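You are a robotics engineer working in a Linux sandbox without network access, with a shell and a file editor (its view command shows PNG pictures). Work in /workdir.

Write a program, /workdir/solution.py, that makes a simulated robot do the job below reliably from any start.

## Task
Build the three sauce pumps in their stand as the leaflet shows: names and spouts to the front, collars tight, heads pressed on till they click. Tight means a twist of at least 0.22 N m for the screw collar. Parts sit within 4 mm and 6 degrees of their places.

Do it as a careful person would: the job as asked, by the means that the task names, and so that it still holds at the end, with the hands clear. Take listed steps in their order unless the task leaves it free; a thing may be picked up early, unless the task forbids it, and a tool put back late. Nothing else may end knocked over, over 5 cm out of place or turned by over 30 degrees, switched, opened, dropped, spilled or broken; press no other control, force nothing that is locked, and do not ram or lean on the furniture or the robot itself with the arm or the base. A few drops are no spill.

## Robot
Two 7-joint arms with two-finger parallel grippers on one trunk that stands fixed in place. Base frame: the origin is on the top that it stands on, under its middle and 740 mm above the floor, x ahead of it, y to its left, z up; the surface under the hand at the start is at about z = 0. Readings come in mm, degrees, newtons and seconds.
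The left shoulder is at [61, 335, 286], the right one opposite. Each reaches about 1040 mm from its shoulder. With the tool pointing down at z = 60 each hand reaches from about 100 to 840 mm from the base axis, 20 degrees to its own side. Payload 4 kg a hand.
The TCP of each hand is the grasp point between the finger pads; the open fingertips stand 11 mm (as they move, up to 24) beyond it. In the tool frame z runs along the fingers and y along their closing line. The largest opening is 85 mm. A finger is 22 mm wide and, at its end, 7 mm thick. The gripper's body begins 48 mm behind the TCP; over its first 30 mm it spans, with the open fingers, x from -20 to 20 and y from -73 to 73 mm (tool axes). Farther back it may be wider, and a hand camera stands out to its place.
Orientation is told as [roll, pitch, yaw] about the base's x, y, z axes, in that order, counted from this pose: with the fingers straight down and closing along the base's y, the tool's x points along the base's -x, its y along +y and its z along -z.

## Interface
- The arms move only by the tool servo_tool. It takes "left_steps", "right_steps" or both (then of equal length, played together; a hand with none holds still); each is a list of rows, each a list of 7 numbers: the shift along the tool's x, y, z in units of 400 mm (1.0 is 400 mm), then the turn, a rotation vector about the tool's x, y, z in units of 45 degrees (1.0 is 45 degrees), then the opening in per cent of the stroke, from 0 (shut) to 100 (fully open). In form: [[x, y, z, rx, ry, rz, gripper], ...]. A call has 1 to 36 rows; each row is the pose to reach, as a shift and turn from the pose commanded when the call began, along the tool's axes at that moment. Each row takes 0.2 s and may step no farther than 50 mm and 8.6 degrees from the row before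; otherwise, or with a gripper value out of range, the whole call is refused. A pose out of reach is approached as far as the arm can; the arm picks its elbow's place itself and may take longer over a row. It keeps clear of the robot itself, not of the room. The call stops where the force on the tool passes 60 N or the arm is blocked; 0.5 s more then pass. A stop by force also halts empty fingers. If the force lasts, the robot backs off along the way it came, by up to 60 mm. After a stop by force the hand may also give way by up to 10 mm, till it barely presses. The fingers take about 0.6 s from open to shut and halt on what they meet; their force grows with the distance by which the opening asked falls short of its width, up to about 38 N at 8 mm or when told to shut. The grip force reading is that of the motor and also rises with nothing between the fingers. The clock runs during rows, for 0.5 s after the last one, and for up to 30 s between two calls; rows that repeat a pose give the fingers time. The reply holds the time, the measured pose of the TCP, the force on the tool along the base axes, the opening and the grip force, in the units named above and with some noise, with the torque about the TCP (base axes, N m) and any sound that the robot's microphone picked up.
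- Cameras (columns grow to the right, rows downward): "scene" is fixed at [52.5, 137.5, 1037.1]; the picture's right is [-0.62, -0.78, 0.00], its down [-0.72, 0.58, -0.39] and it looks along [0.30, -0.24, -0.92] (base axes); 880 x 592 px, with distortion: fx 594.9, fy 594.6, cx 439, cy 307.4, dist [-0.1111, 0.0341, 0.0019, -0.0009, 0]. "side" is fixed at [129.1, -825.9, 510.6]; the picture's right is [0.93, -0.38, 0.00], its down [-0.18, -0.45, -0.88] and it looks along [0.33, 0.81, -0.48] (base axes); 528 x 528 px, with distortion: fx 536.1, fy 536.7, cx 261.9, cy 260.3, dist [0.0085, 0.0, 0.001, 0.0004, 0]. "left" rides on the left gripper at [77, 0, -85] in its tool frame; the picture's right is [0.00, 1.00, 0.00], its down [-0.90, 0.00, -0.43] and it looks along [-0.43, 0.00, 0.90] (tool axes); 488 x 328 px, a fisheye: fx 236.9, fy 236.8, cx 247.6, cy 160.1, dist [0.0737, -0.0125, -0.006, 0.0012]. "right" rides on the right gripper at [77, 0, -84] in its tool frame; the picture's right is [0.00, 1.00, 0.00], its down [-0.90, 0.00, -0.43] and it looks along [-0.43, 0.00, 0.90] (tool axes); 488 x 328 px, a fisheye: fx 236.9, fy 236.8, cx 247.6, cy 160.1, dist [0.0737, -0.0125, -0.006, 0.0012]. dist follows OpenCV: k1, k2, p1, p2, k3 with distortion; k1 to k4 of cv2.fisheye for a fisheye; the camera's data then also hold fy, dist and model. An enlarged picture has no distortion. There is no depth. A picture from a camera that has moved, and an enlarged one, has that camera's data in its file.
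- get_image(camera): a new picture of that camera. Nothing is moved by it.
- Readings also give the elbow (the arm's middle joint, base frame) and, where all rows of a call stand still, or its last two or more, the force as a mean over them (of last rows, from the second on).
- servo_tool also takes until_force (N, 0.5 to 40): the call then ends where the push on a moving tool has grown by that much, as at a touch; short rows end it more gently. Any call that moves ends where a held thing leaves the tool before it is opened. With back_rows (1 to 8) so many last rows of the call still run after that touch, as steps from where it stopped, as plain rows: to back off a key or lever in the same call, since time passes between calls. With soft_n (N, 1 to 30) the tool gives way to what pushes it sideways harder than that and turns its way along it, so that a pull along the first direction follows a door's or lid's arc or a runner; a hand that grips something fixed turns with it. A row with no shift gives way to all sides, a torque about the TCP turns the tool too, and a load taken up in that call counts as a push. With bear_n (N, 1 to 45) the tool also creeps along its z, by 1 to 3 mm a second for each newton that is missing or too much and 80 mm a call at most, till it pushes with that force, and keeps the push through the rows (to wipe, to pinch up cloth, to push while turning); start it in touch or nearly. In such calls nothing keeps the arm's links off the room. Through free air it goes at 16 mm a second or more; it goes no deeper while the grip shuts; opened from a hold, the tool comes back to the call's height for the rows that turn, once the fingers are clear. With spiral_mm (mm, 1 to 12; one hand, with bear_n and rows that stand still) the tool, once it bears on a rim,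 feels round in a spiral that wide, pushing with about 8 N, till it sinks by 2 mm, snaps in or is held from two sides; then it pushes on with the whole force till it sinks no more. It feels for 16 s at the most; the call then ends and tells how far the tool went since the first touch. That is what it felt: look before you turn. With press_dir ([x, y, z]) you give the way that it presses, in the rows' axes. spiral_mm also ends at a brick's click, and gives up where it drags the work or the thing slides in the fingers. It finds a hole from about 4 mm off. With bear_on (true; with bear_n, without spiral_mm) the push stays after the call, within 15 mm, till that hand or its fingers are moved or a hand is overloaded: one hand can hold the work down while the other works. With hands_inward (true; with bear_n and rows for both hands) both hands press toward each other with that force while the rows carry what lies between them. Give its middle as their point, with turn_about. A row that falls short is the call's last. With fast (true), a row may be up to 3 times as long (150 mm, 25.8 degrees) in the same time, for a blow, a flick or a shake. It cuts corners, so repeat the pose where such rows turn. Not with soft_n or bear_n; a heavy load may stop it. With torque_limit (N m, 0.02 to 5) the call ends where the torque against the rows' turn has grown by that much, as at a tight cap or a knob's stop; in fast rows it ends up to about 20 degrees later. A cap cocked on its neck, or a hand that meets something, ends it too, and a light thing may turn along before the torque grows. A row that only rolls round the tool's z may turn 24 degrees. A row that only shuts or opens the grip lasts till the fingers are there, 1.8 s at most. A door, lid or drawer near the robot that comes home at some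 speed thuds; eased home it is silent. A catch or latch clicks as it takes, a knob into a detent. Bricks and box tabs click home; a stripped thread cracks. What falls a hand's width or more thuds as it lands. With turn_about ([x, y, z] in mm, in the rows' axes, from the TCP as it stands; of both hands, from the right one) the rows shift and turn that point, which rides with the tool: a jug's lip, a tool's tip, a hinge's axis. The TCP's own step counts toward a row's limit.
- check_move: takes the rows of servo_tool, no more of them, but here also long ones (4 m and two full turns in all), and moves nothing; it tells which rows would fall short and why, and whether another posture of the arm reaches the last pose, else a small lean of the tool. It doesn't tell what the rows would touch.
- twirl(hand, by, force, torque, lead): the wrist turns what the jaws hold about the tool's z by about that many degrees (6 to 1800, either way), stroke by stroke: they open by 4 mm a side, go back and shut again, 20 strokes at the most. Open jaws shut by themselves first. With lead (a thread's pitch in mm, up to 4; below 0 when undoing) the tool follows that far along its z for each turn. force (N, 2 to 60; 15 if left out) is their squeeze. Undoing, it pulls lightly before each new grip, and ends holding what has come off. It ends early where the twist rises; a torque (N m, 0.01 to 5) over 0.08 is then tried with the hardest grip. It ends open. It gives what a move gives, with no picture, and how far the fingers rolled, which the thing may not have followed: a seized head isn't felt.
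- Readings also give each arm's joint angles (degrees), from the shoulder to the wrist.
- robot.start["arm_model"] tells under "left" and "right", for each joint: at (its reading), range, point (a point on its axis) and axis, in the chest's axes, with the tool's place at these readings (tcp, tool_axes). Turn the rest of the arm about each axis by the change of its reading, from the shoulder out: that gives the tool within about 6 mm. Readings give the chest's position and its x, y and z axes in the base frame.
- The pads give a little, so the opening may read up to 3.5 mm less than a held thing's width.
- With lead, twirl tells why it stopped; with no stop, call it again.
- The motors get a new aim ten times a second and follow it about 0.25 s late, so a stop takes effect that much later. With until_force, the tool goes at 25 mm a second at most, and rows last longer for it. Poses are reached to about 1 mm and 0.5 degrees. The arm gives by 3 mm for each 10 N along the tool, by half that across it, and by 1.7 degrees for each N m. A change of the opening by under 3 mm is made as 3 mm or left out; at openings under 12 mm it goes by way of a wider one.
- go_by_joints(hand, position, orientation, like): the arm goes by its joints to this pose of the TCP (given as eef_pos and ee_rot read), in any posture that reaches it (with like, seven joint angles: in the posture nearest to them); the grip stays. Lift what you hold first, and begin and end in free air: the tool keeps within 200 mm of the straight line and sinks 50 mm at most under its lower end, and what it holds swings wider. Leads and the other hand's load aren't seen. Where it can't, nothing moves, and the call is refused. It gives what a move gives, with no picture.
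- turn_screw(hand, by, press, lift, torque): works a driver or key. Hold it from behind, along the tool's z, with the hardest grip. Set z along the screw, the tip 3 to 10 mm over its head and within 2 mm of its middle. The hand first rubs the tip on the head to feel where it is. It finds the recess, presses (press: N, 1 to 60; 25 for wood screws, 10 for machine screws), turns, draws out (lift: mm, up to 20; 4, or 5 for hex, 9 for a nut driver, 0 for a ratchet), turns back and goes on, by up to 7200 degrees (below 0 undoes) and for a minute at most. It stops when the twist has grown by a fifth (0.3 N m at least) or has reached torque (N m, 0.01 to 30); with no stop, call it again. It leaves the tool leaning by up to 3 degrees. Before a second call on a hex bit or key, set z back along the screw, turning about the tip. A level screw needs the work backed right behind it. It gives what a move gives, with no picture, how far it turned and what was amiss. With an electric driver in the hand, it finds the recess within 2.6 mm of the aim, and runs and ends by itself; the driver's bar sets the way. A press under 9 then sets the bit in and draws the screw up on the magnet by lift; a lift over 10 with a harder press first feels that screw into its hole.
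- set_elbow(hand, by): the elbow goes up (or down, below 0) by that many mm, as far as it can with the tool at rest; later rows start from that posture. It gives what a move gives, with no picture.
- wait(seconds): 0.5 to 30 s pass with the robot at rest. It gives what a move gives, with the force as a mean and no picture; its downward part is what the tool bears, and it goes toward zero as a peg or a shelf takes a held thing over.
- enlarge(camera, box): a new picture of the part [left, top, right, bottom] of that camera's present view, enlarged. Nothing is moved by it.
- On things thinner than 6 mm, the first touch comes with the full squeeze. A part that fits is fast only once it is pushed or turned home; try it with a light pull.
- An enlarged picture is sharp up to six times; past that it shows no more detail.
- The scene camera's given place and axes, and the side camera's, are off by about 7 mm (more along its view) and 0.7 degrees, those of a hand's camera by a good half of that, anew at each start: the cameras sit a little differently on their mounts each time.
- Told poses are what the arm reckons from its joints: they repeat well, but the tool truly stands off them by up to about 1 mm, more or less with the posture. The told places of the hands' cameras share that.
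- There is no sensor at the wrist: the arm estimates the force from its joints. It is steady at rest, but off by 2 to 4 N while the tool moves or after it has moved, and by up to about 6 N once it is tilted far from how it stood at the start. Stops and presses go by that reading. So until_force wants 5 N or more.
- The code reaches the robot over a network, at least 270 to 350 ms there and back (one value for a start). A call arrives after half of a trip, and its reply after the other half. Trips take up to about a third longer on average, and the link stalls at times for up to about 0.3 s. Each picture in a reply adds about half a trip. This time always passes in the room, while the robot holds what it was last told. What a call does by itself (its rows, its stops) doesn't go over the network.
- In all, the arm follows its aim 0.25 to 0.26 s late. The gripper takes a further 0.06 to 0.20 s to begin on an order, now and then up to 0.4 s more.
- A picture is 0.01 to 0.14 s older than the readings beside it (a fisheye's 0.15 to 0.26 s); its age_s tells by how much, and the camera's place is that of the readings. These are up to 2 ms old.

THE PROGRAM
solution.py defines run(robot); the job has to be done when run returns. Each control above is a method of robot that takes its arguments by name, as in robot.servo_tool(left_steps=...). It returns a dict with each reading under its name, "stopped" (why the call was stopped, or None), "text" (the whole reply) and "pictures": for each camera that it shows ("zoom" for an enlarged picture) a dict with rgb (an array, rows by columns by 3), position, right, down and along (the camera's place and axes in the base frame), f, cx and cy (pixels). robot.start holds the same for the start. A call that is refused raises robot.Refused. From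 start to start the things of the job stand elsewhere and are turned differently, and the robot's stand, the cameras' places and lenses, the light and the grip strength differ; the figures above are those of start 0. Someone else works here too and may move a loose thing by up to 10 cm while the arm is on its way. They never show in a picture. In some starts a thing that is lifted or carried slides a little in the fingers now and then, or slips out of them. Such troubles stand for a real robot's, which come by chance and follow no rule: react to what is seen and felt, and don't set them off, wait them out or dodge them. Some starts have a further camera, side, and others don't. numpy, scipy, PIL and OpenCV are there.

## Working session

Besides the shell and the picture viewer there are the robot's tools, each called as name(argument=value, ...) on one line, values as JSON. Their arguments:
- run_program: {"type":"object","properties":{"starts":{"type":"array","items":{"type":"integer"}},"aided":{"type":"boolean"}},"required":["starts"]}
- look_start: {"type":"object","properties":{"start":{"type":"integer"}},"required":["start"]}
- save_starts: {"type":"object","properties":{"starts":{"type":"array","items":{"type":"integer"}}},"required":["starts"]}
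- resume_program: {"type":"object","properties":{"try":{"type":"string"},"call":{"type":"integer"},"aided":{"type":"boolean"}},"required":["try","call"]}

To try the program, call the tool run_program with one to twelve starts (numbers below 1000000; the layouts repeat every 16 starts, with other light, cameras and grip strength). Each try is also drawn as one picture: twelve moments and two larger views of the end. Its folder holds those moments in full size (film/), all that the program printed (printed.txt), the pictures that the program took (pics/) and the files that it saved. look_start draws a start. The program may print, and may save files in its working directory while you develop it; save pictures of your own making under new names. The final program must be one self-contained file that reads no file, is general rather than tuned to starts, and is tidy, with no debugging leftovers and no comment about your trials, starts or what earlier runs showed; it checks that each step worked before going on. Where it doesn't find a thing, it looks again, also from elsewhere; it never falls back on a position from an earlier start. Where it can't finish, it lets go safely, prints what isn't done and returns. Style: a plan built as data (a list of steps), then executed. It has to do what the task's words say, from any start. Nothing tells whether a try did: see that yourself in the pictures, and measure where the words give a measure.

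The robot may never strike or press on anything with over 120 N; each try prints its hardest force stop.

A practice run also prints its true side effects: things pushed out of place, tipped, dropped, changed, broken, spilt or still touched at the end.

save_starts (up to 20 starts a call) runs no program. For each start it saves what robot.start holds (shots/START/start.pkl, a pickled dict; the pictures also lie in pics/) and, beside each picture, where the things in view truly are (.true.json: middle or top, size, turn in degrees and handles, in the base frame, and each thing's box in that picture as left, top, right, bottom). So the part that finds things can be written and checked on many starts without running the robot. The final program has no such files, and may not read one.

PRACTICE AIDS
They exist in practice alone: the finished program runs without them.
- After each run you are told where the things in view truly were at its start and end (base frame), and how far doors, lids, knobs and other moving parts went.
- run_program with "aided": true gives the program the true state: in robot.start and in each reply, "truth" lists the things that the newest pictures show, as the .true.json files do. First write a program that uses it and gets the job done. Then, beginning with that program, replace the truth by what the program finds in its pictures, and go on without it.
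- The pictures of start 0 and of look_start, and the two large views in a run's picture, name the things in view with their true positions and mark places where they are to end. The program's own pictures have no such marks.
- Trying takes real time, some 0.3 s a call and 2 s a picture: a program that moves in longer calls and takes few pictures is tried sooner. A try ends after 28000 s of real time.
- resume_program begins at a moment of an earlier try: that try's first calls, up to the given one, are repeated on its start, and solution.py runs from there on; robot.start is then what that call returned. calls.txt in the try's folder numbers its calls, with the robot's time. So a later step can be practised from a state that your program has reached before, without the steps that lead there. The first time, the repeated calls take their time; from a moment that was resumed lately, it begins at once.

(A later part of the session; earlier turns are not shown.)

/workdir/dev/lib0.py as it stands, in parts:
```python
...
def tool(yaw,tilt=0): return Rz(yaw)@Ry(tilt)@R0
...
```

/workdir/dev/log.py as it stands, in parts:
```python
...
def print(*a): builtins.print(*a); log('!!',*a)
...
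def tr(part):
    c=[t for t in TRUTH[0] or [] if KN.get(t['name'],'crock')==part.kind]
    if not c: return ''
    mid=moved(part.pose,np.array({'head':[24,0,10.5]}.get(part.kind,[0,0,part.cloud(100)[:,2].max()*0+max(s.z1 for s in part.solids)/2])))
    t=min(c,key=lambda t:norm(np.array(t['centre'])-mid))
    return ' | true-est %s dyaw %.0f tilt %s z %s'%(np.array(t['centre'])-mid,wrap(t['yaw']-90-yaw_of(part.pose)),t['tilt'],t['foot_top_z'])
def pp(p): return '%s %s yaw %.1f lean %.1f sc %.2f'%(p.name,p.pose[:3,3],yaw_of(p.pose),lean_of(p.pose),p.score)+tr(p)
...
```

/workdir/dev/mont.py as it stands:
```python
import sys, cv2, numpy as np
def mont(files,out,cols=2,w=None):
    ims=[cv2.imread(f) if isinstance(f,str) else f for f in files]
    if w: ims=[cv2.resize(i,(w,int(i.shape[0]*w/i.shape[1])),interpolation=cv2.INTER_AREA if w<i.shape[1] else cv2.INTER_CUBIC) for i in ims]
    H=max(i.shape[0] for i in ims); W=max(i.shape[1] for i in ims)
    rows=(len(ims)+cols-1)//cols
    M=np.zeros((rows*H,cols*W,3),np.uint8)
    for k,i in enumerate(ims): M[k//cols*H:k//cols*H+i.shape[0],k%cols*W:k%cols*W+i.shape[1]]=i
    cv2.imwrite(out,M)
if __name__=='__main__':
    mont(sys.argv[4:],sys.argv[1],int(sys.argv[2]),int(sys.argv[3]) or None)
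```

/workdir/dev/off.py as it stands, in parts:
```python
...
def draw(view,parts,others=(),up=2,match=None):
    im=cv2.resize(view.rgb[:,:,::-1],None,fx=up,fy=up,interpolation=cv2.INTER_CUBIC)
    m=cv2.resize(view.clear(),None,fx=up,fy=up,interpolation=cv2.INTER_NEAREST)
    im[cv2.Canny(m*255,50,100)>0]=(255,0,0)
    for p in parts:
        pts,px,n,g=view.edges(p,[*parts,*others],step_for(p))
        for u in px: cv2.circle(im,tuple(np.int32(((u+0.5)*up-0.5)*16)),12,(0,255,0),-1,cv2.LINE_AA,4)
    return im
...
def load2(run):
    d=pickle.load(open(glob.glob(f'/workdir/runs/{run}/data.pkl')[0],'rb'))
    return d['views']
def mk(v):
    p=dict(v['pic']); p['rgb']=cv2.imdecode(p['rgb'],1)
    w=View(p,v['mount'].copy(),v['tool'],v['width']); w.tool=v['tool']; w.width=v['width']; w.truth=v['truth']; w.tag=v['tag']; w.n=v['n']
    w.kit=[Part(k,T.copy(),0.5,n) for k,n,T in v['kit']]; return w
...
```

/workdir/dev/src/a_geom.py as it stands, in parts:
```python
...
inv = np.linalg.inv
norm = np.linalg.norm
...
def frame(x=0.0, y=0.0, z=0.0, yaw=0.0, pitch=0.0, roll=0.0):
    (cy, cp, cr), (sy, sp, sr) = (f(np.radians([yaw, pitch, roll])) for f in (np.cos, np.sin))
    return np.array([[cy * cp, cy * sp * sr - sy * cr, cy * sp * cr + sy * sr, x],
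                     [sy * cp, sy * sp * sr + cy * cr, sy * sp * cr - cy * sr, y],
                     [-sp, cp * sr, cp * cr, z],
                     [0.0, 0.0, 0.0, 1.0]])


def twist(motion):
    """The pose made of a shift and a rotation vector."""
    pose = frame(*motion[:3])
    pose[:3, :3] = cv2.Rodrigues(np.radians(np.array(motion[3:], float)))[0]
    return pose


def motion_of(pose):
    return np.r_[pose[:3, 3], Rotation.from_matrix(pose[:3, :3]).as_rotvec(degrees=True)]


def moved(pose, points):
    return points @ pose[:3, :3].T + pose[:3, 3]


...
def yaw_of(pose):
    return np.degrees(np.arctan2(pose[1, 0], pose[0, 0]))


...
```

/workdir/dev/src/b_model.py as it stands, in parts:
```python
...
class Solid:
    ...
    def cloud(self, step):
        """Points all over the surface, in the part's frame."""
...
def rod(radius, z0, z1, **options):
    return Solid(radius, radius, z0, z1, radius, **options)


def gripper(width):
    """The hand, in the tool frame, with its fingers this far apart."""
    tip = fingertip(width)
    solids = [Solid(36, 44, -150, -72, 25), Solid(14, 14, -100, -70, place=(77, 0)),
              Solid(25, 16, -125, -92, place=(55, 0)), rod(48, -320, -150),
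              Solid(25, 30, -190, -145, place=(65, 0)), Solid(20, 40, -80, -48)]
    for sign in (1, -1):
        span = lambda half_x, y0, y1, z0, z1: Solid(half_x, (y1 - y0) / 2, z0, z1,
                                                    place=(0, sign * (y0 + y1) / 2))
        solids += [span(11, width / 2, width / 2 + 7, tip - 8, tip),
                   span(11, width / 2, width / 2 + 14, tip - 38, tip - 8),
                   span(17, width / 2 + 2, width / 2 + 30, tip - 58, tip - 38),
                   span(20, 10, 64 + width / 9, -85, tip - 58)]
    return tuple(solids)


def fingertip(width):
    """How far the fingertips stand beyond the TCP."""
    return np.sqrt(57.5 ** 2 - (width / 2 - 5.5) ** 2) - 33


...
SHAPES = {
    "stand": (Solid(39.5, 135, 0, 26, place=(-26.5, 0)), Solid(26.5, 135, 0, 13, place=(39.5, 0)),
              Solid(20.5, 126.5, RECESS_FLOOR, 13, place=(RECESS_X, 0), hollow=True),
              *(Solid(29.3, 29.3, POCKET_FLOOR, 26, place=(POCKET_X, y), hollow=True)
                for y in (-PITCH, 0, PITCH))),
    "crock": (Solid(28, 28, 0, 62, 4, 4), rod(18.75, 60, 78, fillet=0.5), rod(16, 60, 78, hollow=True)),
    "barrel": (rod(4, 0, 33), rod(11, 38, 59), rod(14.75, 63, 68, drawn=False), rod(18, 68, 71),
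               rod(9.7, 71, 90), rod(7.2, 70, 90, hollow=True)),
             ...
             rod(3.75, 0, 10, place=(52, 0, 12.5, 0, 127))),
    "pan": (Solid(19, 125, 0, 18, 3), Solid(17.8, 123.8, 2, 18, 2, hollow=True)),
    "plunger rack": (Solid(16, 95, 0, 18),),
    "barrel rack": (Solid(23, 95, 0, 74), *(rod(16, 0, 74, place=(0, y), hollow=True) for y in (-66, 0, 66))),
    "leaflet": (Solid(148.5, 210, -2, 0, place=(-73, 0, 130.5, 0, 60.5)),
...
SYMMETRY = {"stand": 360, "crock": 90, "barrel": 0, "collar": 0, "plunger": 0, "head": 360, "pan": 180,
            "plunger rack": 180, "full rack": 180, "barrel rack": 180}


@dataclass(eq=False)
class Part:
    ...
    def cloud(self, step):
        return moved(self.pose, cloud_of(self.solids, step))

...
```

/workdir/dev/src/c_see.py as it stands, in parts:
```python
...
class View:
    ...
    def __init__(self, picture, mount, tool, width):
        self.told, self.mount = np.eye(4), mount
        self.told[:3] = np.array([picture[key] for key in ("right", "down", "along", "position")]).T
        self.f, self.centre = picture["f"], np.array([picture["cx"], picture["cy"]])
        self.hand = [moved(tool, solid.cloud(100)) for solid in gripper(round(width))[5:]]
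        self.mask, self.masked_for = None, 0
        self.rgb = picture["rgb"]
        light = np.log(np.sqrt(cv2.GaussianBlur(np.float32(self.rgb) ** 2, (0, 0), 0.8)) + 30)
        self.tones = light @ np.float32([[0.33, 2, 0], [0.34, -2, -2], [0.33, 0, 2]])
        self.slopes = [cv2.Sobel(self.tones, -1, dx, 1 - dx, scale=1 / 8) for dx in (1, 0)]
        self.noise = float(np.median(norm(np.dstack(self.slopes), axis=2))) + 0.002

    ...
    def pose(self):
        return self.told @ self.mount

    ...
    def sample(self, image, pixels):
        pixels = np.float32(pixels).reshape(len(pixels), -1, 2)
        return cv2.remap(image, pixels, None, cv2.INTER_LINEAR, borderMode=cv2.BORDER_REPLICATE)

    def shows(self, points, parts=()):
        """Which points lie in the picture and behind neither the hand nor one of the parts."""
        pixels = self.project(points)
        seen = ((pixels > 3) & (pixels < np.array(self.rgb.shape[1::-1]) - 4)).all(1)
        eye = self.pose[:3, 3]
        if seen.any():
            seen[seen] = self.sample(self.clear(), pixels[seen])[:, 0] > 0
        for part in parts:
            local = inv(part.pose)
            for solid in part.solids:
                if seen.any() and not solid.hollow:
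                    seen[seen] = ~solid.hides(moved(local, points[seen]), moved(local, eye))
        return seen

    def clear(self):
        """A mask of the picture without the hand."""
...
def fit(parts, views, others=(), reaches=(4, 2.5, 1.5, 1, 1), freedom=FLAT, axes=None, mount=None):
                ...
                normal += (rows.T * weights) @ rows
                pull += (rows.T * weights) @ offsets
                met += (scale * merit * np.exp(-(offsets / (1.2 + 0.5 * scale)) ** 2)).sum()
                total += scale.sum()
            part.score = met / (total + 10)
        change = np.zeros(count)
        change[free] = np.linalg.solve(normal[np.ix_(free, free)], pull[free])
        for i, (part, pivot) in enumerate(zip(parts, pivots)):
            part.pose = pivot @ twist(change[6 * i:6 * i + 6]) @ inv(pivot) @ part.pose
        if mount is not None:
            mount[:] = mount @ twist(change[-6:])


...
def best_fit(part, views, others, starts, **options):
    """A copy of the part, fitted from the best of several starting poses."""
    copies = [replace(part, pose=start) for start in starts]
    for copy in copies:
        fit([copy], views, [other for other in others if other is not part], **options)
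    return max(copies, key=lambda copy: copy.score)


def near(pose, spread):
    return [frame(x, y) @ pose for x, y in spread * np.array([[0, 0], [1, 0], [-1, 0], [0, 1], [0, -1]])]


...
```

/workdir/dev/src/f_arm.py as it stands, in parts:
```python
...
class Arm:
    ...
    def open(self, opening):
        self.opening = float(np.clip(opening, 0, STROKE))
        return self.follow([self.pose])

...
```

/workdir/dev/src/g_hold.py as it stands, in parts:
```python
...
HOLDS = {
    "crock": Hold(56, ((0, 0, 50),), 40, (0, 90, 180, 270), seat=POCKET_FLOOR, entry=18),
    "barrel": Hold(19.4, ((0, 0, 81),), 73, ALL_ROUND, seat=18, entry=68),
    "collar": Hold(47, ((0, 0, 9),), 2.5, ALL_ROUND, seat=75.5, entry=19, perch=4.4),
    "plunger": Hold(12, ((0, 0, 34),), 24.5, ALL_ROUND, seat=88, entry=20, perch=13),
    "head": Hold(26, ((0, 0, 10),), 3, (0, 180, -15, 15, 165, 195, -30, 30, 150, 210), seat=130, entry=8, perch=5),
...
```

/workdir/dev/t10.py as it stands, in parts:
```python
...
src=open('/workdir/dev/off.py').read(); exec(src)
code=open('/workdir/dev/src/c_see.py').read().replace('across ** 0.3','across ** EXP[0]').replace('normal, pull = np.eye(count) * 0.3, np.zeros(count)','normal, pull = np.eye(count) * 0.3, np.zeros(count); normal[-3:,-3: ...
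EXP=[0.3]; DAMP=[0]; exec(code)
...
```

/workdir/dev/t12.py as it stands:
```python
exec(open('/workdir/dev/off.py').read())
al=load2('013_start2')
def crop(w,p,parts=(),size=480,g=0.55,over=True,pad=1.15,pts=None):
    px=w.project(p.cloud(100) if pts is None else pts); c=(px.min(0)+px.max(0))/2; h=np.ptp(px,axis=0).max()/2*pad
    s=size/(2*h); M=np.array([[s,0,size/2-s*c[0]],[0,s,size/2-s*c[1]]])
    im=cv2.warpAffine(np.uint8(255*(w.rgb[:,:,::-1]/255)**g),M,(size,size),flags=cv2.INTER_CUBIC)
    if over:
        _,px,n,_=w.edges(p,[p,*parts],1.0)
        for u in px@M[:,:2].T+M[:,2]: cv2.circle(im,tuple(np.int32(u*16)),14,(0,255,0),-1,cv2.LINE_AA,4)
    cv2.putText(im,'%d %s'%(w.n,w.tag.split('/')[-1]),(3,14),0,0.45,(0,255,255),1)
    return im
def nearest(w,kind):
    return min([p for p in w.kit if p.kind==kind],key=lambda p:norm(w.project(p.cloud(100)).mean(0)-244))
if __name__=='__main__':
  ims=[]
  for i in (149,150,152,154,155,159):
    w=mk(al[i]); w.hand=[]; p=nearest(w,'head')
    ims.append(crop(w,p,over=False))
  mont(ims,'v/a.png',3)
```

View /workdir/v/a.png

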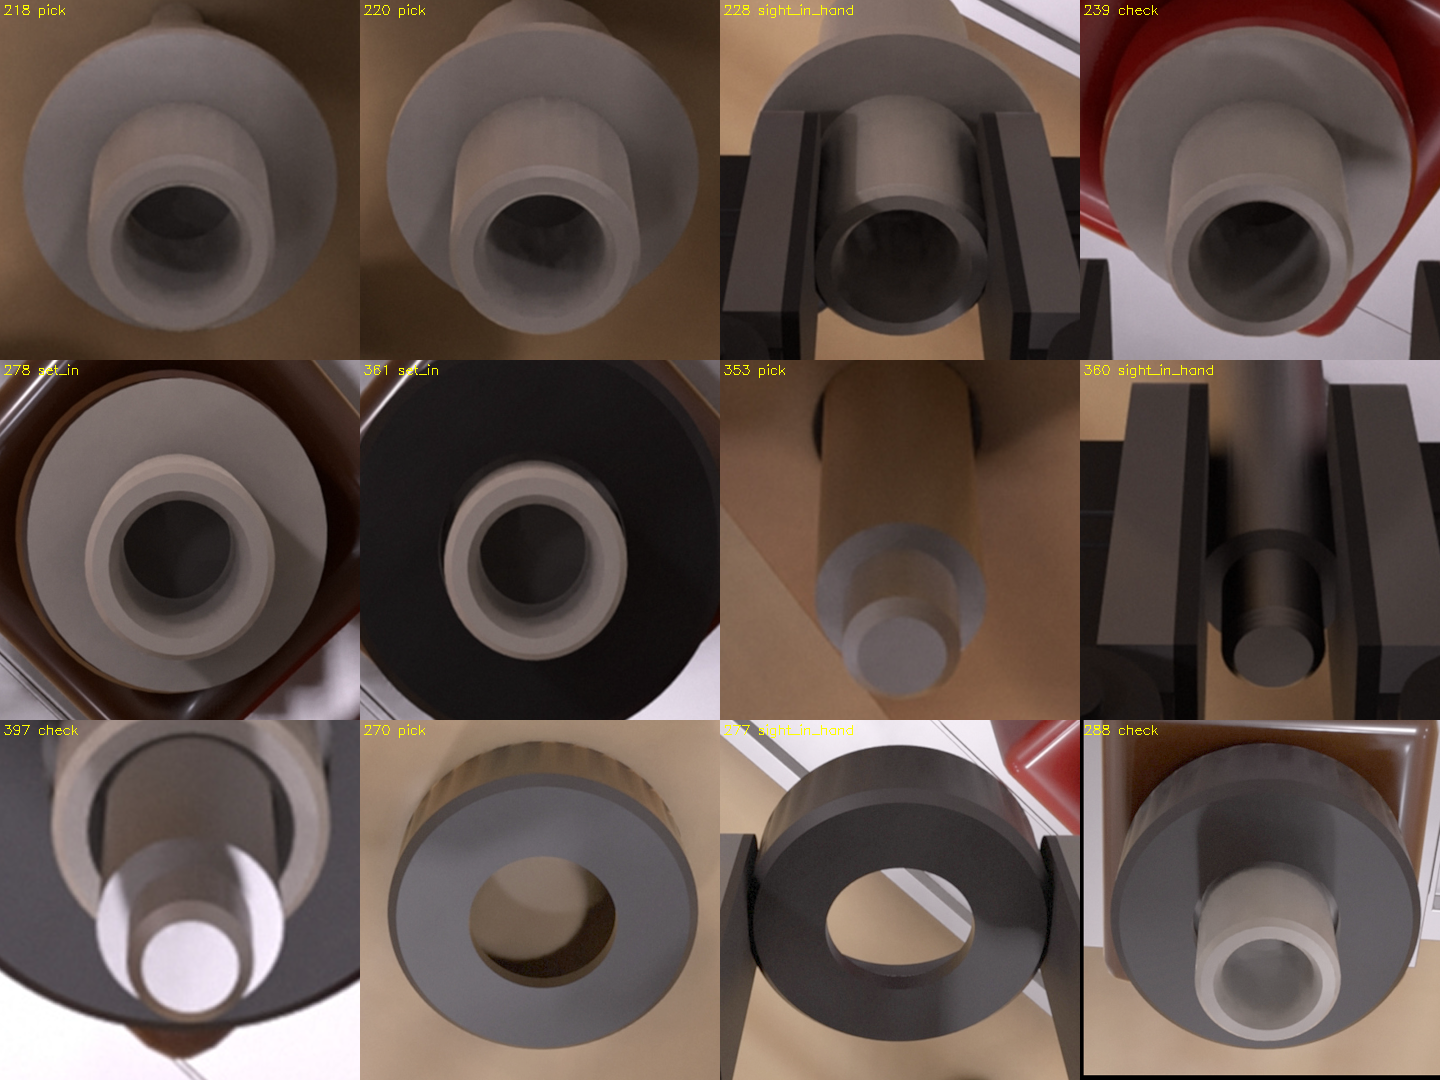

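```bash
cd /workdir && cat > dev/t14.py <<'E'
exec(open('/workdir/dev/t12.py').read().split("if __name__")[0])
kind=sys.argv[1]
rim=lambda r,z:rod(r,z-1,z,hollow=True)
M={'barrel':(lambda p:(rod(4,0,33),rod(11,38,59),rod(14.75,63,68,drawn=False),rod(p[0],68,p[1]),rod(p[2],p[1],p[3]),rim(p[4],90),rim(p[5],90),rim(p[6],p[3])),[18.2,71,9.7,88.7,8.8,7.2,6.3],
      [(82,83),(89,90),(96,97),(87,88),(94,95),(103,104),(85,),(92,),(101,),(109,),(116,),(123,)]),
   'collar':(lambda p:(rod(p[0],0,p[1]),rim(p[2],p[3]),rim(p[4],p[3]),rod(20.3,14,0,hollow=True)),[23.6,15.5,22.4,17,11.1],
      [(105,106),(112,113),(119,120),(108,),(115,),(122,),(110,111),(117,118),(124,125)]),
   'plunger':(lambda p:(rod(p[0],0,p[1]),rod(p[2],p[1],p[3]),rim(p[4],50)),[6,41,4,48.7,3],
      [(126,127),(128,129),(135,136),(142,143),(131,),(138,),(145,),(140,141),(147,148)]),
   'head':(lambda p:(rod(p[0],0,p[1],drawn=True,fillet=0),rim(p[2],p[3]),rod(p[4],13,p[5],place=(0,0,p[6],0,p[7])),rod(p[4],0,p[8],place=(p[5],0,p[9],0,p[10]))),[13,15,11.5,19.3,3.75,52,14.5,92,10,12.5,127],
      [(149,150),(156,157),(152,),(159,),(154,155),(161,162)])}
mkf,p,groups=M[kind]; p=np.array(p,float)
G=[]
for g in groups:
    ws=[mk(al[i]) for i in g]
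    for w in ws: w.hand=w.hand
    part=nearest(ws[-1],kind); G.append((ws,part,[o for o in ws[-1].kit if o is not part and norm((o.pose-part.pose)[:2,3])<40 and o.kind!='stand']))
def total(p,keep=False):
    SHAPES[kind]=mkf([round(float(x),2) for x in p]); s=[]
    for ws,part,oth in G:
        q=best_fit(part,ws,oth,near(part.pose,1.5) if keep else [part.pose],reaches=(1.5,1,0.7,0.7) if keep else (0.7,0.7))
        s.append(q.score)
        if keep: part.pose=q.pose
    return s
old=[]
for ws,part,oth in G: old.append(best_fit(part,ws,oth,near(part.pose,1.5),reaches=(1.5,1,0.7,0.7)).score)
print('old',np.array(old))
for st in (0.6,0.3,0.3,0.15,0.15):
    best=np.mean(total(p,True))
    for j in range(len(p)):
        for sg in (1,-1):
            while True:
                q=p.copy(); q[j]+=sg*st*(4 if p[j]>91 else 1); v=np.mean(total(q))
                if v>best+2e-4: best,p=v,q
                else: break
print(kind,p,best); print('new',np.array(total(p,True)))
E
for k in barrel collar; do OMP_NUM_THREADS=1 python3 dev/t14.py $k > v/$k.txt & done; wait; for k in plunger head; do OMP_NUM_THREADS=1 python3 dev/t14.py $k > v/$k.txt & done; wait; cat v/barrel.txt v/collar.txt v/plunger.txt v/head.txt
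```

```text
old [0.71 0.64 0.66 0.6  0.66 0.64 0.59 0.61 0.56 0.69 0.66 0.67]
barrel [18.2  70.25 10.15 88.7   9.25  7.5   6.45] 0.6523802478582684
new [0.76 0.67 0.65 0.6  0.66 0.65 0.64 0.64 0.61 0.63 0.66 0.67]
old [0.78 0.7  0.81 0.59 0.61 0.58 0.65 0.44 0.73]
collar [23.6  15.5  22.1  17.   11.25] 0.7421024040646551
new [0.83 0.85 0.78 0.77 0.75 0.75 0.59 0.69 0.67]
old [0.66 0.66 0.71 0.63 0.53 0.52 0.5  0.69 0.7 ]
plunger [ 6.  42.2  4.  49.   3. ] 0.7048196923545696
new [0.72 0.72 0.77 0.68 0.69 0.63 0.68 0.73 0.72]
old [0.61 0.61 0.6  0.53 0.64 0.65]
head [ 13.    17.1   11.5   19.15   3.75  52.9   14.05  90.65   9.7   12.5  141.4 ] 0.6836638509639363
new [0.68 0.74 0.64 0.65 0.68 0.72]
```

```bash
cd /workdir && python3 - <<'E'
import re
s=open('dev/src/b_model.py').read()
old=s[s.index('    "barrel": (rod(4'):s.index('    "pan": (Solid')]
new='''    "barrel": (rod(4, 0, 33), rod(11, 38, 59), rod(14.75, 63, 68, drawn=False), rod(18.2, 68, 70.2),
               rod(10.1, 70.2, 88.7), rim(9.2, 90), rim(7.5, 90), rim(6.45, 88.7)),
    "collar": (rod(23.6, 0, 15.5), rim(22.1, 17), rim(11.25, 17), rod(20.3, 14, 0, hollow=True)),
    "plunger": (rod(6, 0, 42.1), rod(4, 42.1, 49), rim(3, 50)),
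    "head": (rod(13, 0, 17), rim(11.5, 19.2), rod(3.75, 13, 52.9, place=(0, 0, 14.05, 0, 90.6)),
             rod(3.75, 0, 9.7, place=(52.9, 0, 12.5, 0, 140))),
'''
s=s.replace(old,new)
s=s.replace('''def gripper(width):''','''def rim(radius, z, **options):
    return rod(radius, z - 1, z, hollow=True, **options)


def gripper(width):''')
s=s.replace("rod(16, 60, 78, hollow=True)),","rim(16, 78)),").replace("*(rod(16, 0, 74, place=(0, y), hollow=True) for y","*(rim(16, 74, place=(0, y)) for y")
open('dev/src/b_model.py','w').write(s)
E
grep -v "joints allow\|out of reach" runs/013_start7/log.txt | sed -n '/named/,$p' | cut -c1-230 | sed 's/| true-est/|/; s/ tilt / t/; s/ q \[[^]]*\]//' | sed -n '1,48p'
```

```text
  named steak [ 466.4 -111.9    0. ] yaw -19.5 lean 0.0 sc 0.64 | [-0.4 -1.1  0. ] dyaw -0 t0 z [0.0, 78.0]
  transfer ('right', 'lean 0 turn 90')
   #85 r pick/peek servo 6  t 223 [486.4 -55.5 245.8] [-0.3  0.1 70.2] F [ 0.7 -0.2 -2.8] w 74.1 
   #86 picture 44 f 1258
  refit pick 1 True steak [ 466.1 -112.7    0. ] yaw -19.7 lean 0.0 sc 0.70 | [-0.1 -0.3  0. ] dyaw -0 t0 z [0.0, 78.0]
   #87 r pick servo 5  t 226 [ 466.  -112.7  105.2] [ 0.2 -0.1 70.3] F [-1.3 -0.2 -2.4] w 74.1 
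   #88 picture 45 f 890
  refit pick 2 True steak [ 466.2 -112.7    0. ] yaw -19.7 lean 0.0 sc 0.63 | [-0.2 -0.3  0. ] dyaw -0 t0 z [0.0, 78.0]
   #89 r pick/align servo 5 {'until_force': 8} t 230 [ 466.  -112.8   84.6] [ 0.2 -0.1 70.3] F [ 0.3 -0.2 -0.9] w 74.1 
   #90 r pick/align servo 1 {'until_force': 8} t 231 [ 466.1 -112.4   81.7] [-0.3  0.1 70.3] F [-1.5 -0.7 -1. ] w 74.1 
   #91 r pick/lower servo 8 {'until_force': 7} t 233 [ 466.4 -112.8   59.8] [ 0.2  0.  70.3] F [ 1.   0.7 -0.9] w 74.1 
  -> -0.11502622129181361
   #92 r pick servo 1  t 235 [ 466.4 -112.8   60.1] [ 0.2  0.  70.3] F [ 0.8  0.9 -0.4] w 56.0 
   #93 picture 46 f 606
  inhand pick [-0.  -0.   0.5 -0.  -0.  -0. ] 0.47 steak [ 466.2 -112.7    0. ] yaw -19.7 lean 0.2 sc 0.63 | [-0.3 -0.3 -0. ] dyaw -0 t0 z [0.0, 78.0]
   #94 r set_in/peek servo 21  t 242 [ 417.3 -357.6  107.2] [   0.2   -0.1 -133.3] F [-1.3 -1.3 -2.7] w 56.8 
   #95 r set_in/peek servo 6  t 244 [ 402.6 -430.8  107.6] [ -0.1  -0.2 -88.6] F [ 0.  -0.2 -2.2] w 56.8 
   #96 picture 47 f 606
  inhand mend_grasp [-0.  -2.2 -8.1 -2.2  0.   0. ] 0.33 steak [ 402.5 -431.1   47.5] yaw -178.6 lean 0.2 sc 0.63 | [ -0.6  -7.1 -14.5] dyaw -2 t0 z [33.0, 111.0]
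   #97 picture 48 f 282
  refit set_in 1 True stand [ 376.1 -459.     0. ] yaw -178.4 lean 0.0 sc 0.70 | [-0.1  0.   0. ] dyaw -1 t0 z [0.0, 26.0]
   #98 r set_in servo 3  t 247 [ 399.3 -369.5  109. ] [  0.2  -2.3 -88.4] F [-1.3 -0.6 -3.2] w 56.8 
   #99 r set_in/align servo 1 {'until_force': 8} t 248 [ 400.  -369.8  105.8] [ -0.1  -1.8 -88.4] F [ 0.5 -0.6 -2.7] w 56.8 
   #100 r set_in/align servo 1 {'until_force': 8} t 249 [ 400.  -370.1  102.6] [  0.   -2.5 -88.4] F [-1.6 -1.4 -1.7] w 56.8 
   #101 r set_in/lower servo 10 {'until_force': 7} t 251 [ 400.4 -369.5   99.1] [ -0.2  -2.6 -88.4] F [-1.5  0.5  0.6] w 56.8 stopped in row 4 (right hand): the force on the tool changed by as much 
  -> 22.371813685302314
   #102 r set_in servo 2 {'bear_n': 10, 'spiral_mm': 4, 'press_dir': [0.03812274074299008, -1.0345391961349795e-06, 0.9992730641006852]} t 268 [ 396.3 -368.    97.3] [  0.5  -3.  -87.7] F [ 2.  -2.1  3. ] w 56.4 q [-16  24 -15 124
!! steak crock: it stops 21 mm over its seat
   #103 r set_in/peek servo 4  t 270 [ 399.2 -428.2  112.9] [ -0.7  -1.6 -88.6] F [ 0.  -1.3 -4.6] w 56.4 
   #104 picture 49 f 652
  inhand mend_grasp [ 0.   2.3  0.6  2.3  0.  -0. ] 0.29 steak [ 398.4 -428.    44.2] yaw -178.6 lean 0.9 sc 0.63 | [ -0.9 -10.6  -5.2] dyaw -0 t8 z [36.0, 121.0]
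   #105 picture 50 f 298
  refit set_in 1 True stand [ 375.1 -458.7    0. ] yaw -178.1 lean 0.0 sc 0.70 | [-0.1 -0.3  0. ] dyaw 0 t0 z [0.0, 26.0]
   #106 r set_in servo 3  t 273 [ 397.7 -369.8  109. ] [  0.2   0.2 -87.7] F [ 0.8 -0.5 -2.7] w 56.4 
   #107 r set_in/align servo 1 {'until_force': 8} t 274 [ 399.1 -370.1  105.5] [  0.1   0.3 -88.3] F [-0.1  0.1 -1.6] w 56.4 
   #108 r set_in/align servo 1 {'until_force': 8} t 275 [ 398.2 -371.   102.8] [ -0.2   0.  -88.2] F [ 0.   0.3 -2.9] w 56.4 
   #109 r set_in/align servo 1 {'until_force': 8} t 276 [ 398.4 -369.2  100.3] [ -0.2   0.  -88.2] F [ 0.3 -0.7 -3.5] w 56.4 
   #110 r set_in/align servo 1 {'until_force': 8} t 277 [ 398.7 -369.7   99.5] [  0.    0.5 -88.2] F [-2.1 -0.6 -1.4] w 56.4 
   #111 r set_in/lower servo 9 {'until_force': 7} t 279 [ 398.2 -369.4   98.8] [  0.    0.1 -88.2] F [-1.8  0.1 -3.5] w 56.4 stopped in row 3 (right hand): the force on the tool changed by as much a
  -> 22.14998633662489
   #112 r set_in servo 2 {'bear_n': 10, 'spiral_mm': 4, 'press_dir': [-0.0021729701712500642, -5.946346433613176e-06, 0.9999976390798507]} t 296 [ 398.6 -362.7   96. ] [  0.   -0.3 -88.7] F [-1.4  0.1  3.3] w 56.0 q [-19  25 -18 1
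!! steak crock: it stops 19 mm over its seat
   #113 r set_in/peek servo 4  t 298 [ 400.3 -430.   111. ] [  0.1   0.7 -87.9] F [-0.9 -0.1 -3.2] w 56.0 
   #114 picture 51 f 662
  inhand mend_grasp [-0.   2.5  0.8  2.5  0.   0. ] 0.30 steak [ 400.4 -429.3   42.4] yaw -177.9 lean 0.6 sc 0.63 | [-0.3 -9.3 -4.4] dyaw -0 t8 z [34.0, 120.0]
   #115 picture 52 f 288
  refit set_in 1 True stand [ 375.2 -458.4    0. ] yaw -178.4 lean 0.0 sc 0.70 | [-0.2 -0.6  0. ] dyaw 0 t0 z [0.0, 26.0]
   #116 r set_in servo 3  t 301 [ 398.3 -369.9  108.8] [  0.    2.5 -88.3] F [-0.3 -1.4 -2.4] w 56.0 
```

```bash
cd /workdir && cat > dev/t15.py <<'E'
exec(open('/workdir/dev/off.py').read())
al=load2('013_start7')
ims=[]
for i in (46,47,49):
    w=mk(al[i]); w.rgb=np.uint8(255*(w.rgb/255)**0.6); ims.append(draw(w,[],up=1))
al=load2('013_start2')
for i in (84,131,152):
    w=mk(al[i]); w.rgb=np.uint8(255*(w.rgb/255)**0.6); ims.append(draw(w,[],up=1))
mont(ims,'v/a.png',3)
E
OMP_NUM_THREADS=1 python3 dev/t15.py
```

```text
(no output)
```

View /workdir/v/a.png

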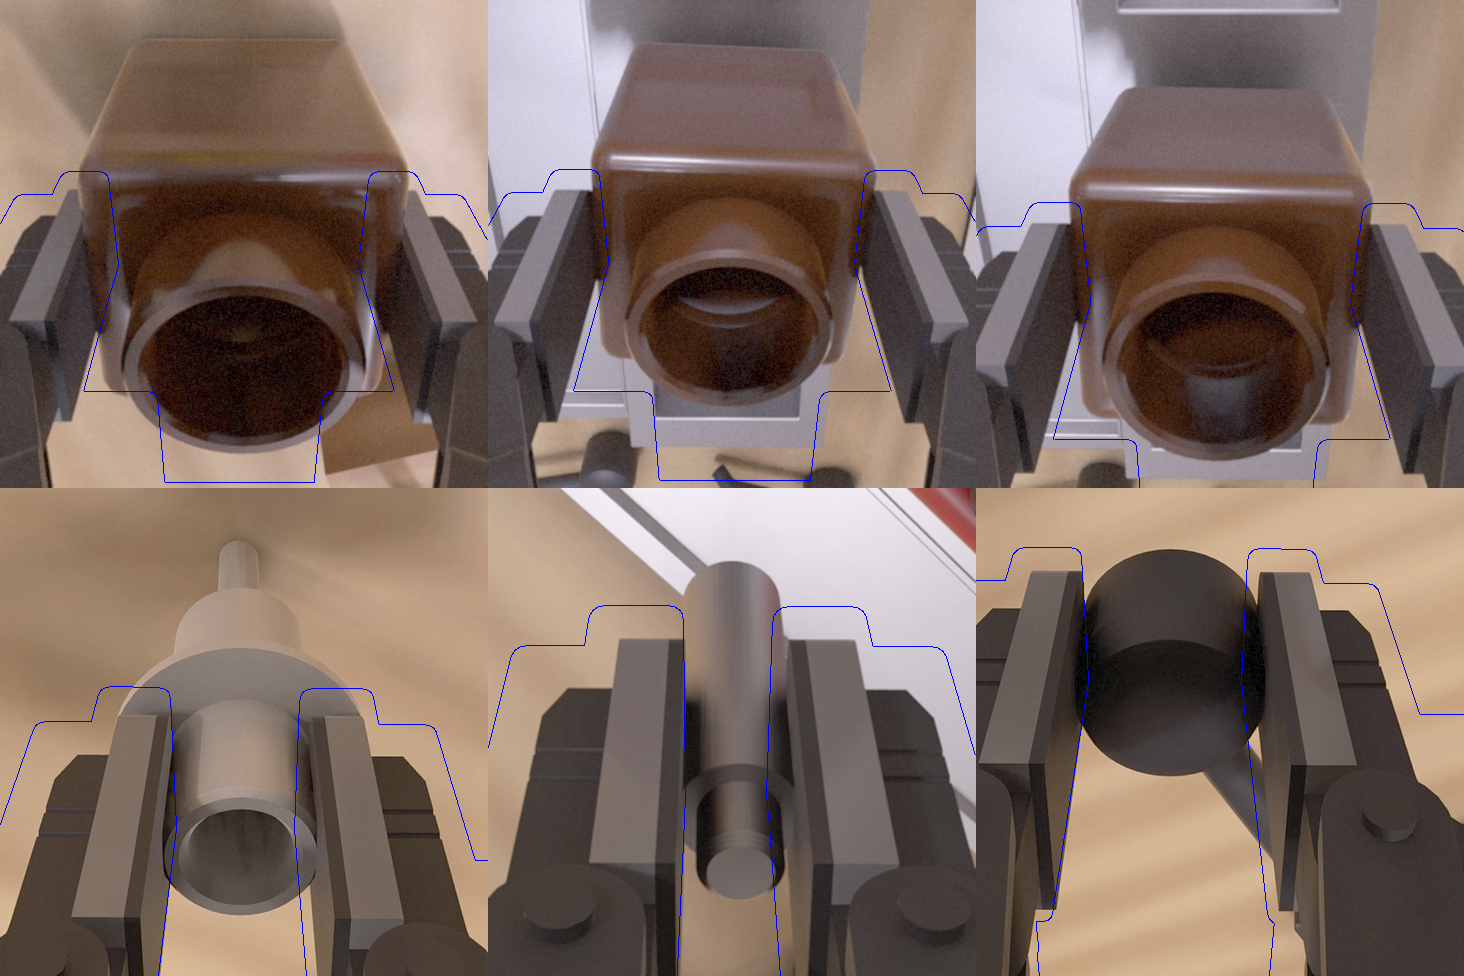

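```bash
cd /workdir && python3 - <<'E'
s=open('dev/src/c_see.py').read()
s=s.replace('''        self.hand = [moved(tool, solid.cloud(100)) for solid in gripper(round(width))[5:]]
''','''        self.tool, self.width = tool, width
        self.hand = [moved(tool, solid.cloud(100)) for solid in gripper(round(width))[5:]]
''')
s=s.replace('''            seen[seen] = self.sample(self.clear(), pixels[seen])[:, 0] > 0
''','''            x, y, z = moved(inv(self.tool), points[seen]).T
            between_pads = (np.abs(y) < self.width / 2 + 0.5) & (x > -0.9 * z - 45)
            seen[seen] = between_pads | (self.sample(self.clear(), pixels[seen])[:, 0] > 0)
''')
s=s.replace('''            part.pose = pivot @ twist(change[6 * i:6 * i + 6]) @ inv(pivot) @ part.pose
''','''            pose = pivot @ twist(change[6 * i:6 * i + 6]) @ inv(pivot) @ part.pose
            part.pose = pose @ frame(yaw=-yaw_of(inv(part.pose) @ pose)) if part.kind in ROUND else pose
''')
open('dev/src/c_see.py','w').write(s)
s=open('dev/src/b_model.py').read()
s=s.replace('''"plunger rack": 180, "full rack": 180, "barrel rack": 180}
''','''"plunger rack": 180, "full rack": 180, "barrel rack": 180}
ROUND = [kind for kind, period in SYMMETRY.items() if not period]
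''')
open('dev/src/b_model.py','w').write(s)
E
cat > dev/t16.py <<'E'
exec(open('/workdir/dev/off.py').read())
def held(w): return min(w.kit,key=lambda p:norm(p.cloud(100).mean(0)-w.tool[:3,3])+1e3*(p.kind not in HOLDS))
rng=np.random.default_rng(0)
def search(p,w,prior):
    axes=w.tool@frame(z=fingertip(w.width)-8)
    starts=[frame(z=-sink)@axes@frame(x,pitch=sw)@inv(axes)@prior for sink in (0,6,12,18) for x in (0,-6,6) for sw in (0,-13,13)]
    c=best_fit(p,[w],[],starts,freedom=(0,2,4),axes=axes,reaches=(4,3,2,1.5,1,1))
    return best_fit(p,[w],[],[c.pose],freedom=(0,2,4),axes=axes,reaches=(1,0.7,0.7))
for run in ('013_start2','013_start7'):
  for v in load2(run):
    if 'sight_in' not in v['tag']: continue
    w=mk(v); p=held(w); t0=time.time()
    still=best_fit(p,[w],[],[p.pose],freedom=(0,),axes=w.tool,reaches=(1,1))
    axes=w.tool@frame(z=fingertip(w.width)-8)
    out=[]
    for k in range(2):
        d=(0,0,0) if k==0 else (rng.uniform(-8,8),rng.uniform(0,18),rng.uniform(-15,15))
        prior=frame(z=d[1])@axes@frame(d[0],pitch=d[2])@inv(axes)@p.pose
        f=search(p,w,prior); m=motion_of(inv(axes)@f.pose@inv(p.pose)@axes)
        out.append('%s foot %.1f sc %.2f'%(m[[0,2,4]].round(1),norm((f.pose-p.pose)[:2,3]),f.score))
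    print(w.n,p.kind,v['tag'][:4],'still %.2f'%still.score,*out,'%.1fs'%((time.time()-t0)/2))
E
OMP_NUM_THREADS=1 python3 dev/t16.py
```

```text
106 crock pick still 0.57 [-0.3  0.1 -0.2] foot 0.5 sc 0.57 [-0.8  1.6  1. ] foot 0.3 sc 0.57 0.6s
109 crock set_ still 0.60 [ 0.3 -0.5 -0.4] foot 0.1 sc 0.60 [ 0.3 -0.5 -0.4] foot 0.1 sc 0.60 0.6s
142 crock pick still 0.55 [-1.2  0.2  0.3] foot 1.0 sc 0.64 [-1.2  0.1  0.2] foot 1.0 sc 0.64 0.6s
144 crock set_ still 0.56 [-0.7  0.7  0.5] foot 0.3 sc 0.58 [-0.6  0.5  0.4] foot 0.3 sc 0.58 0.6s
180 crock pick still 0.67 [-0.7  0.3 -0.1] foot 0.8 sc 0.68 [-1.   0.4  0.5] foot 0.6 sc 0.65 0.6s
182 crock set_ still 0.46 [-2.5  2.2  1. ] foot 1.7 sc 0.55 [-2.2  2.   0.6] foot 1.7 sc 0.54 0.7s
202 barrel pick still 0.54 [-0.3 -0.3  0.1] foot 0.1 sc 0.56 [-0.2 -0.4  0.1] foot 0.1 sc 0.56 1.0s
204 barrel set_ still 0.48 [-0.7  0.9  0.3] foot 0.2 sc 0.48 [-0.8  0.9  0.9] foot 0.5 sc 0.48 1.0s
226 barrel pick still 0.60 [-0.3 -0.1  0. ] foot 0.2 sc 0.60 [-0.3 -0.1  0. ] foot 0.2 sc 0.60 1.0s
228 barrel set_ still 0.57 [-0.5  0.2  0.1] foot 0.4 sc 0.58 [-0.7  0.4 -0.4] foot 1.1 sc 0.56 1.0s
254 barrel pick still 0.65 [-0.6  0.3  0. ] foot 0.6 sc 0.66 [-0.6  0.3  0. ] foot 0.6 sc 0.66 1.0s
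256 barrel set_ still 0.60 [-0.5 -0.1  0.3] foot 0.2 sc 0.62 [-0.6 -0.   0.3] foot 0.2 sc 0.62 1.0s
275 collar pick still 0.75 [ 0.2  0.1 -0.2] foot 0.1 sc 0.75 [ 0.2  0.1 -0.3] foot 0.1 sc 0.76 0.6s
277 collar set_ still 0.68 [ 0.4  0.7 -0.4] foot 0.4 sc 0.75 [ 0.4  0.8 -0.4] foot 0.3 sc 0.75 0.5s
302 collar pick still 0.73 [-1.5  1.  -0.7] foot 1.8 sc 0.76 [-1.5  1.  -0.7] foot 1.8 sc 0.76 0.5s
304 collar set_ still 0.48 [-2.1  3.1 -2.2] foot 3.2 sc 0.54 [-2.1  3.1 -2.2] foot 3.2 sc 0.54 0.5s
330 collar pick still 0.73 [-0.9  0.2 -0.4] foot 1.0 sc 0.75 [-0.9  0.2 -0.4] foot 1.0 sc 0.75 0.5s
332 collar set_ still 0.69 [-1.   0.9 -0.6] foot 1.1 sc 0.71 [-1.   0.9 -0.6] foot 1.1 sc 0.72 0.5s
358 plunger pick still 0.60 [-1.8  1.6 -1.3] foot 2.6 sc 0.62 [-1.9  1.6 -1.3] foot 2.6 sc 0.62 0.5s
360 plunger set_ still 0.33 [ 10.6 -13.6  -6.2] foot 7.1 sc 0.54 [ 12.5 -16.2  -7.5] foot 8.3 sc 0.58 0.5s
408 plunger pick still 0.58 [-2.7  0.1 -7.3] foot 6.9 sc 0.60 [-3.2  0.6 -7. ] foot 7.2 sc 0.60 0.5s
410 plunger set_ still 0.47 [ 0.4 -1.1 -1.2] foot 0.3 sc 0.54 [ 0.6 -1.2 -1.3] foot 0.2 sc 0.53 0.5s
457 plunger pick still 0.58 [-2.9  1.4 -3.9] foot 5.1 sc 0.63 [-3.2  0.8 -6.4] foot 6.7 sc 0.63 0.4s
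459 plunger set_ still 0.59 [-1.   0.5 -0. ] foot 1.0 sc 0.61 [-1.1  0.6  0. ] foot 1.0 sc 0.61 0.5s
510 head pick still 0.32 [-1.8 -0.9  7.9] foot 0.3 sc 0.42 [-1.6 -1.2  8.1] foot 0.1 sc 0.43 0.6s
512 head set_ still 0.28 [-3.3  0.2  7.3] foot 1.9 sc 0.45 [-3.3  0.2  7.4] foot 1.9 sc 0.45 0.6s
543 head pick still 0.51 [-1.2  0.4 -0. ] foot 1.1 sc 0.57 [-1.2  0.4 -0. ] foot 1.1 sc 0.57 0.6s
545 head set_ still 0.50 [-1.   0.4 -0.4] foot 0.9 sc 0.51 [-0.8  0.3 -0.4] foot 0.8 sc 0.51 0.6s
93 crock pick still 0.43 [-0.1 -0.4  0.1] foot 0.0 sc 0.44 [-1.   1.7  1. ] foot 0.2 sc 0.42 0.6s
96 crock set_ still 0.16 [-7.9 14.4  0.2] foot 7.7 sc 0.42 [-3.5 10.5 -4.7] foot 7.5 sc 0.30 0.6s
104 crock set_ still 0.26 [-7.2  5.8 -9.7] foot 17.0 sc 0.38 [-7.7  4.7 -4.3] foot 12.1 sc 0.32 0.6s
114 crock set_ still 0.24 [-6.7  5.4 -9.8] foot 16.3 sc 0.39 [ 3.2 -3.3 -1.1] foot 2.0 sc 0.30 0.7s
124 crock put_ still 0.24 [ -5.3  -2.2 -14.9] foot 19.9 sc 0.30 [-5.6 -0.6 -2.5] foot 8.1 sc 0.29 0.6s
```

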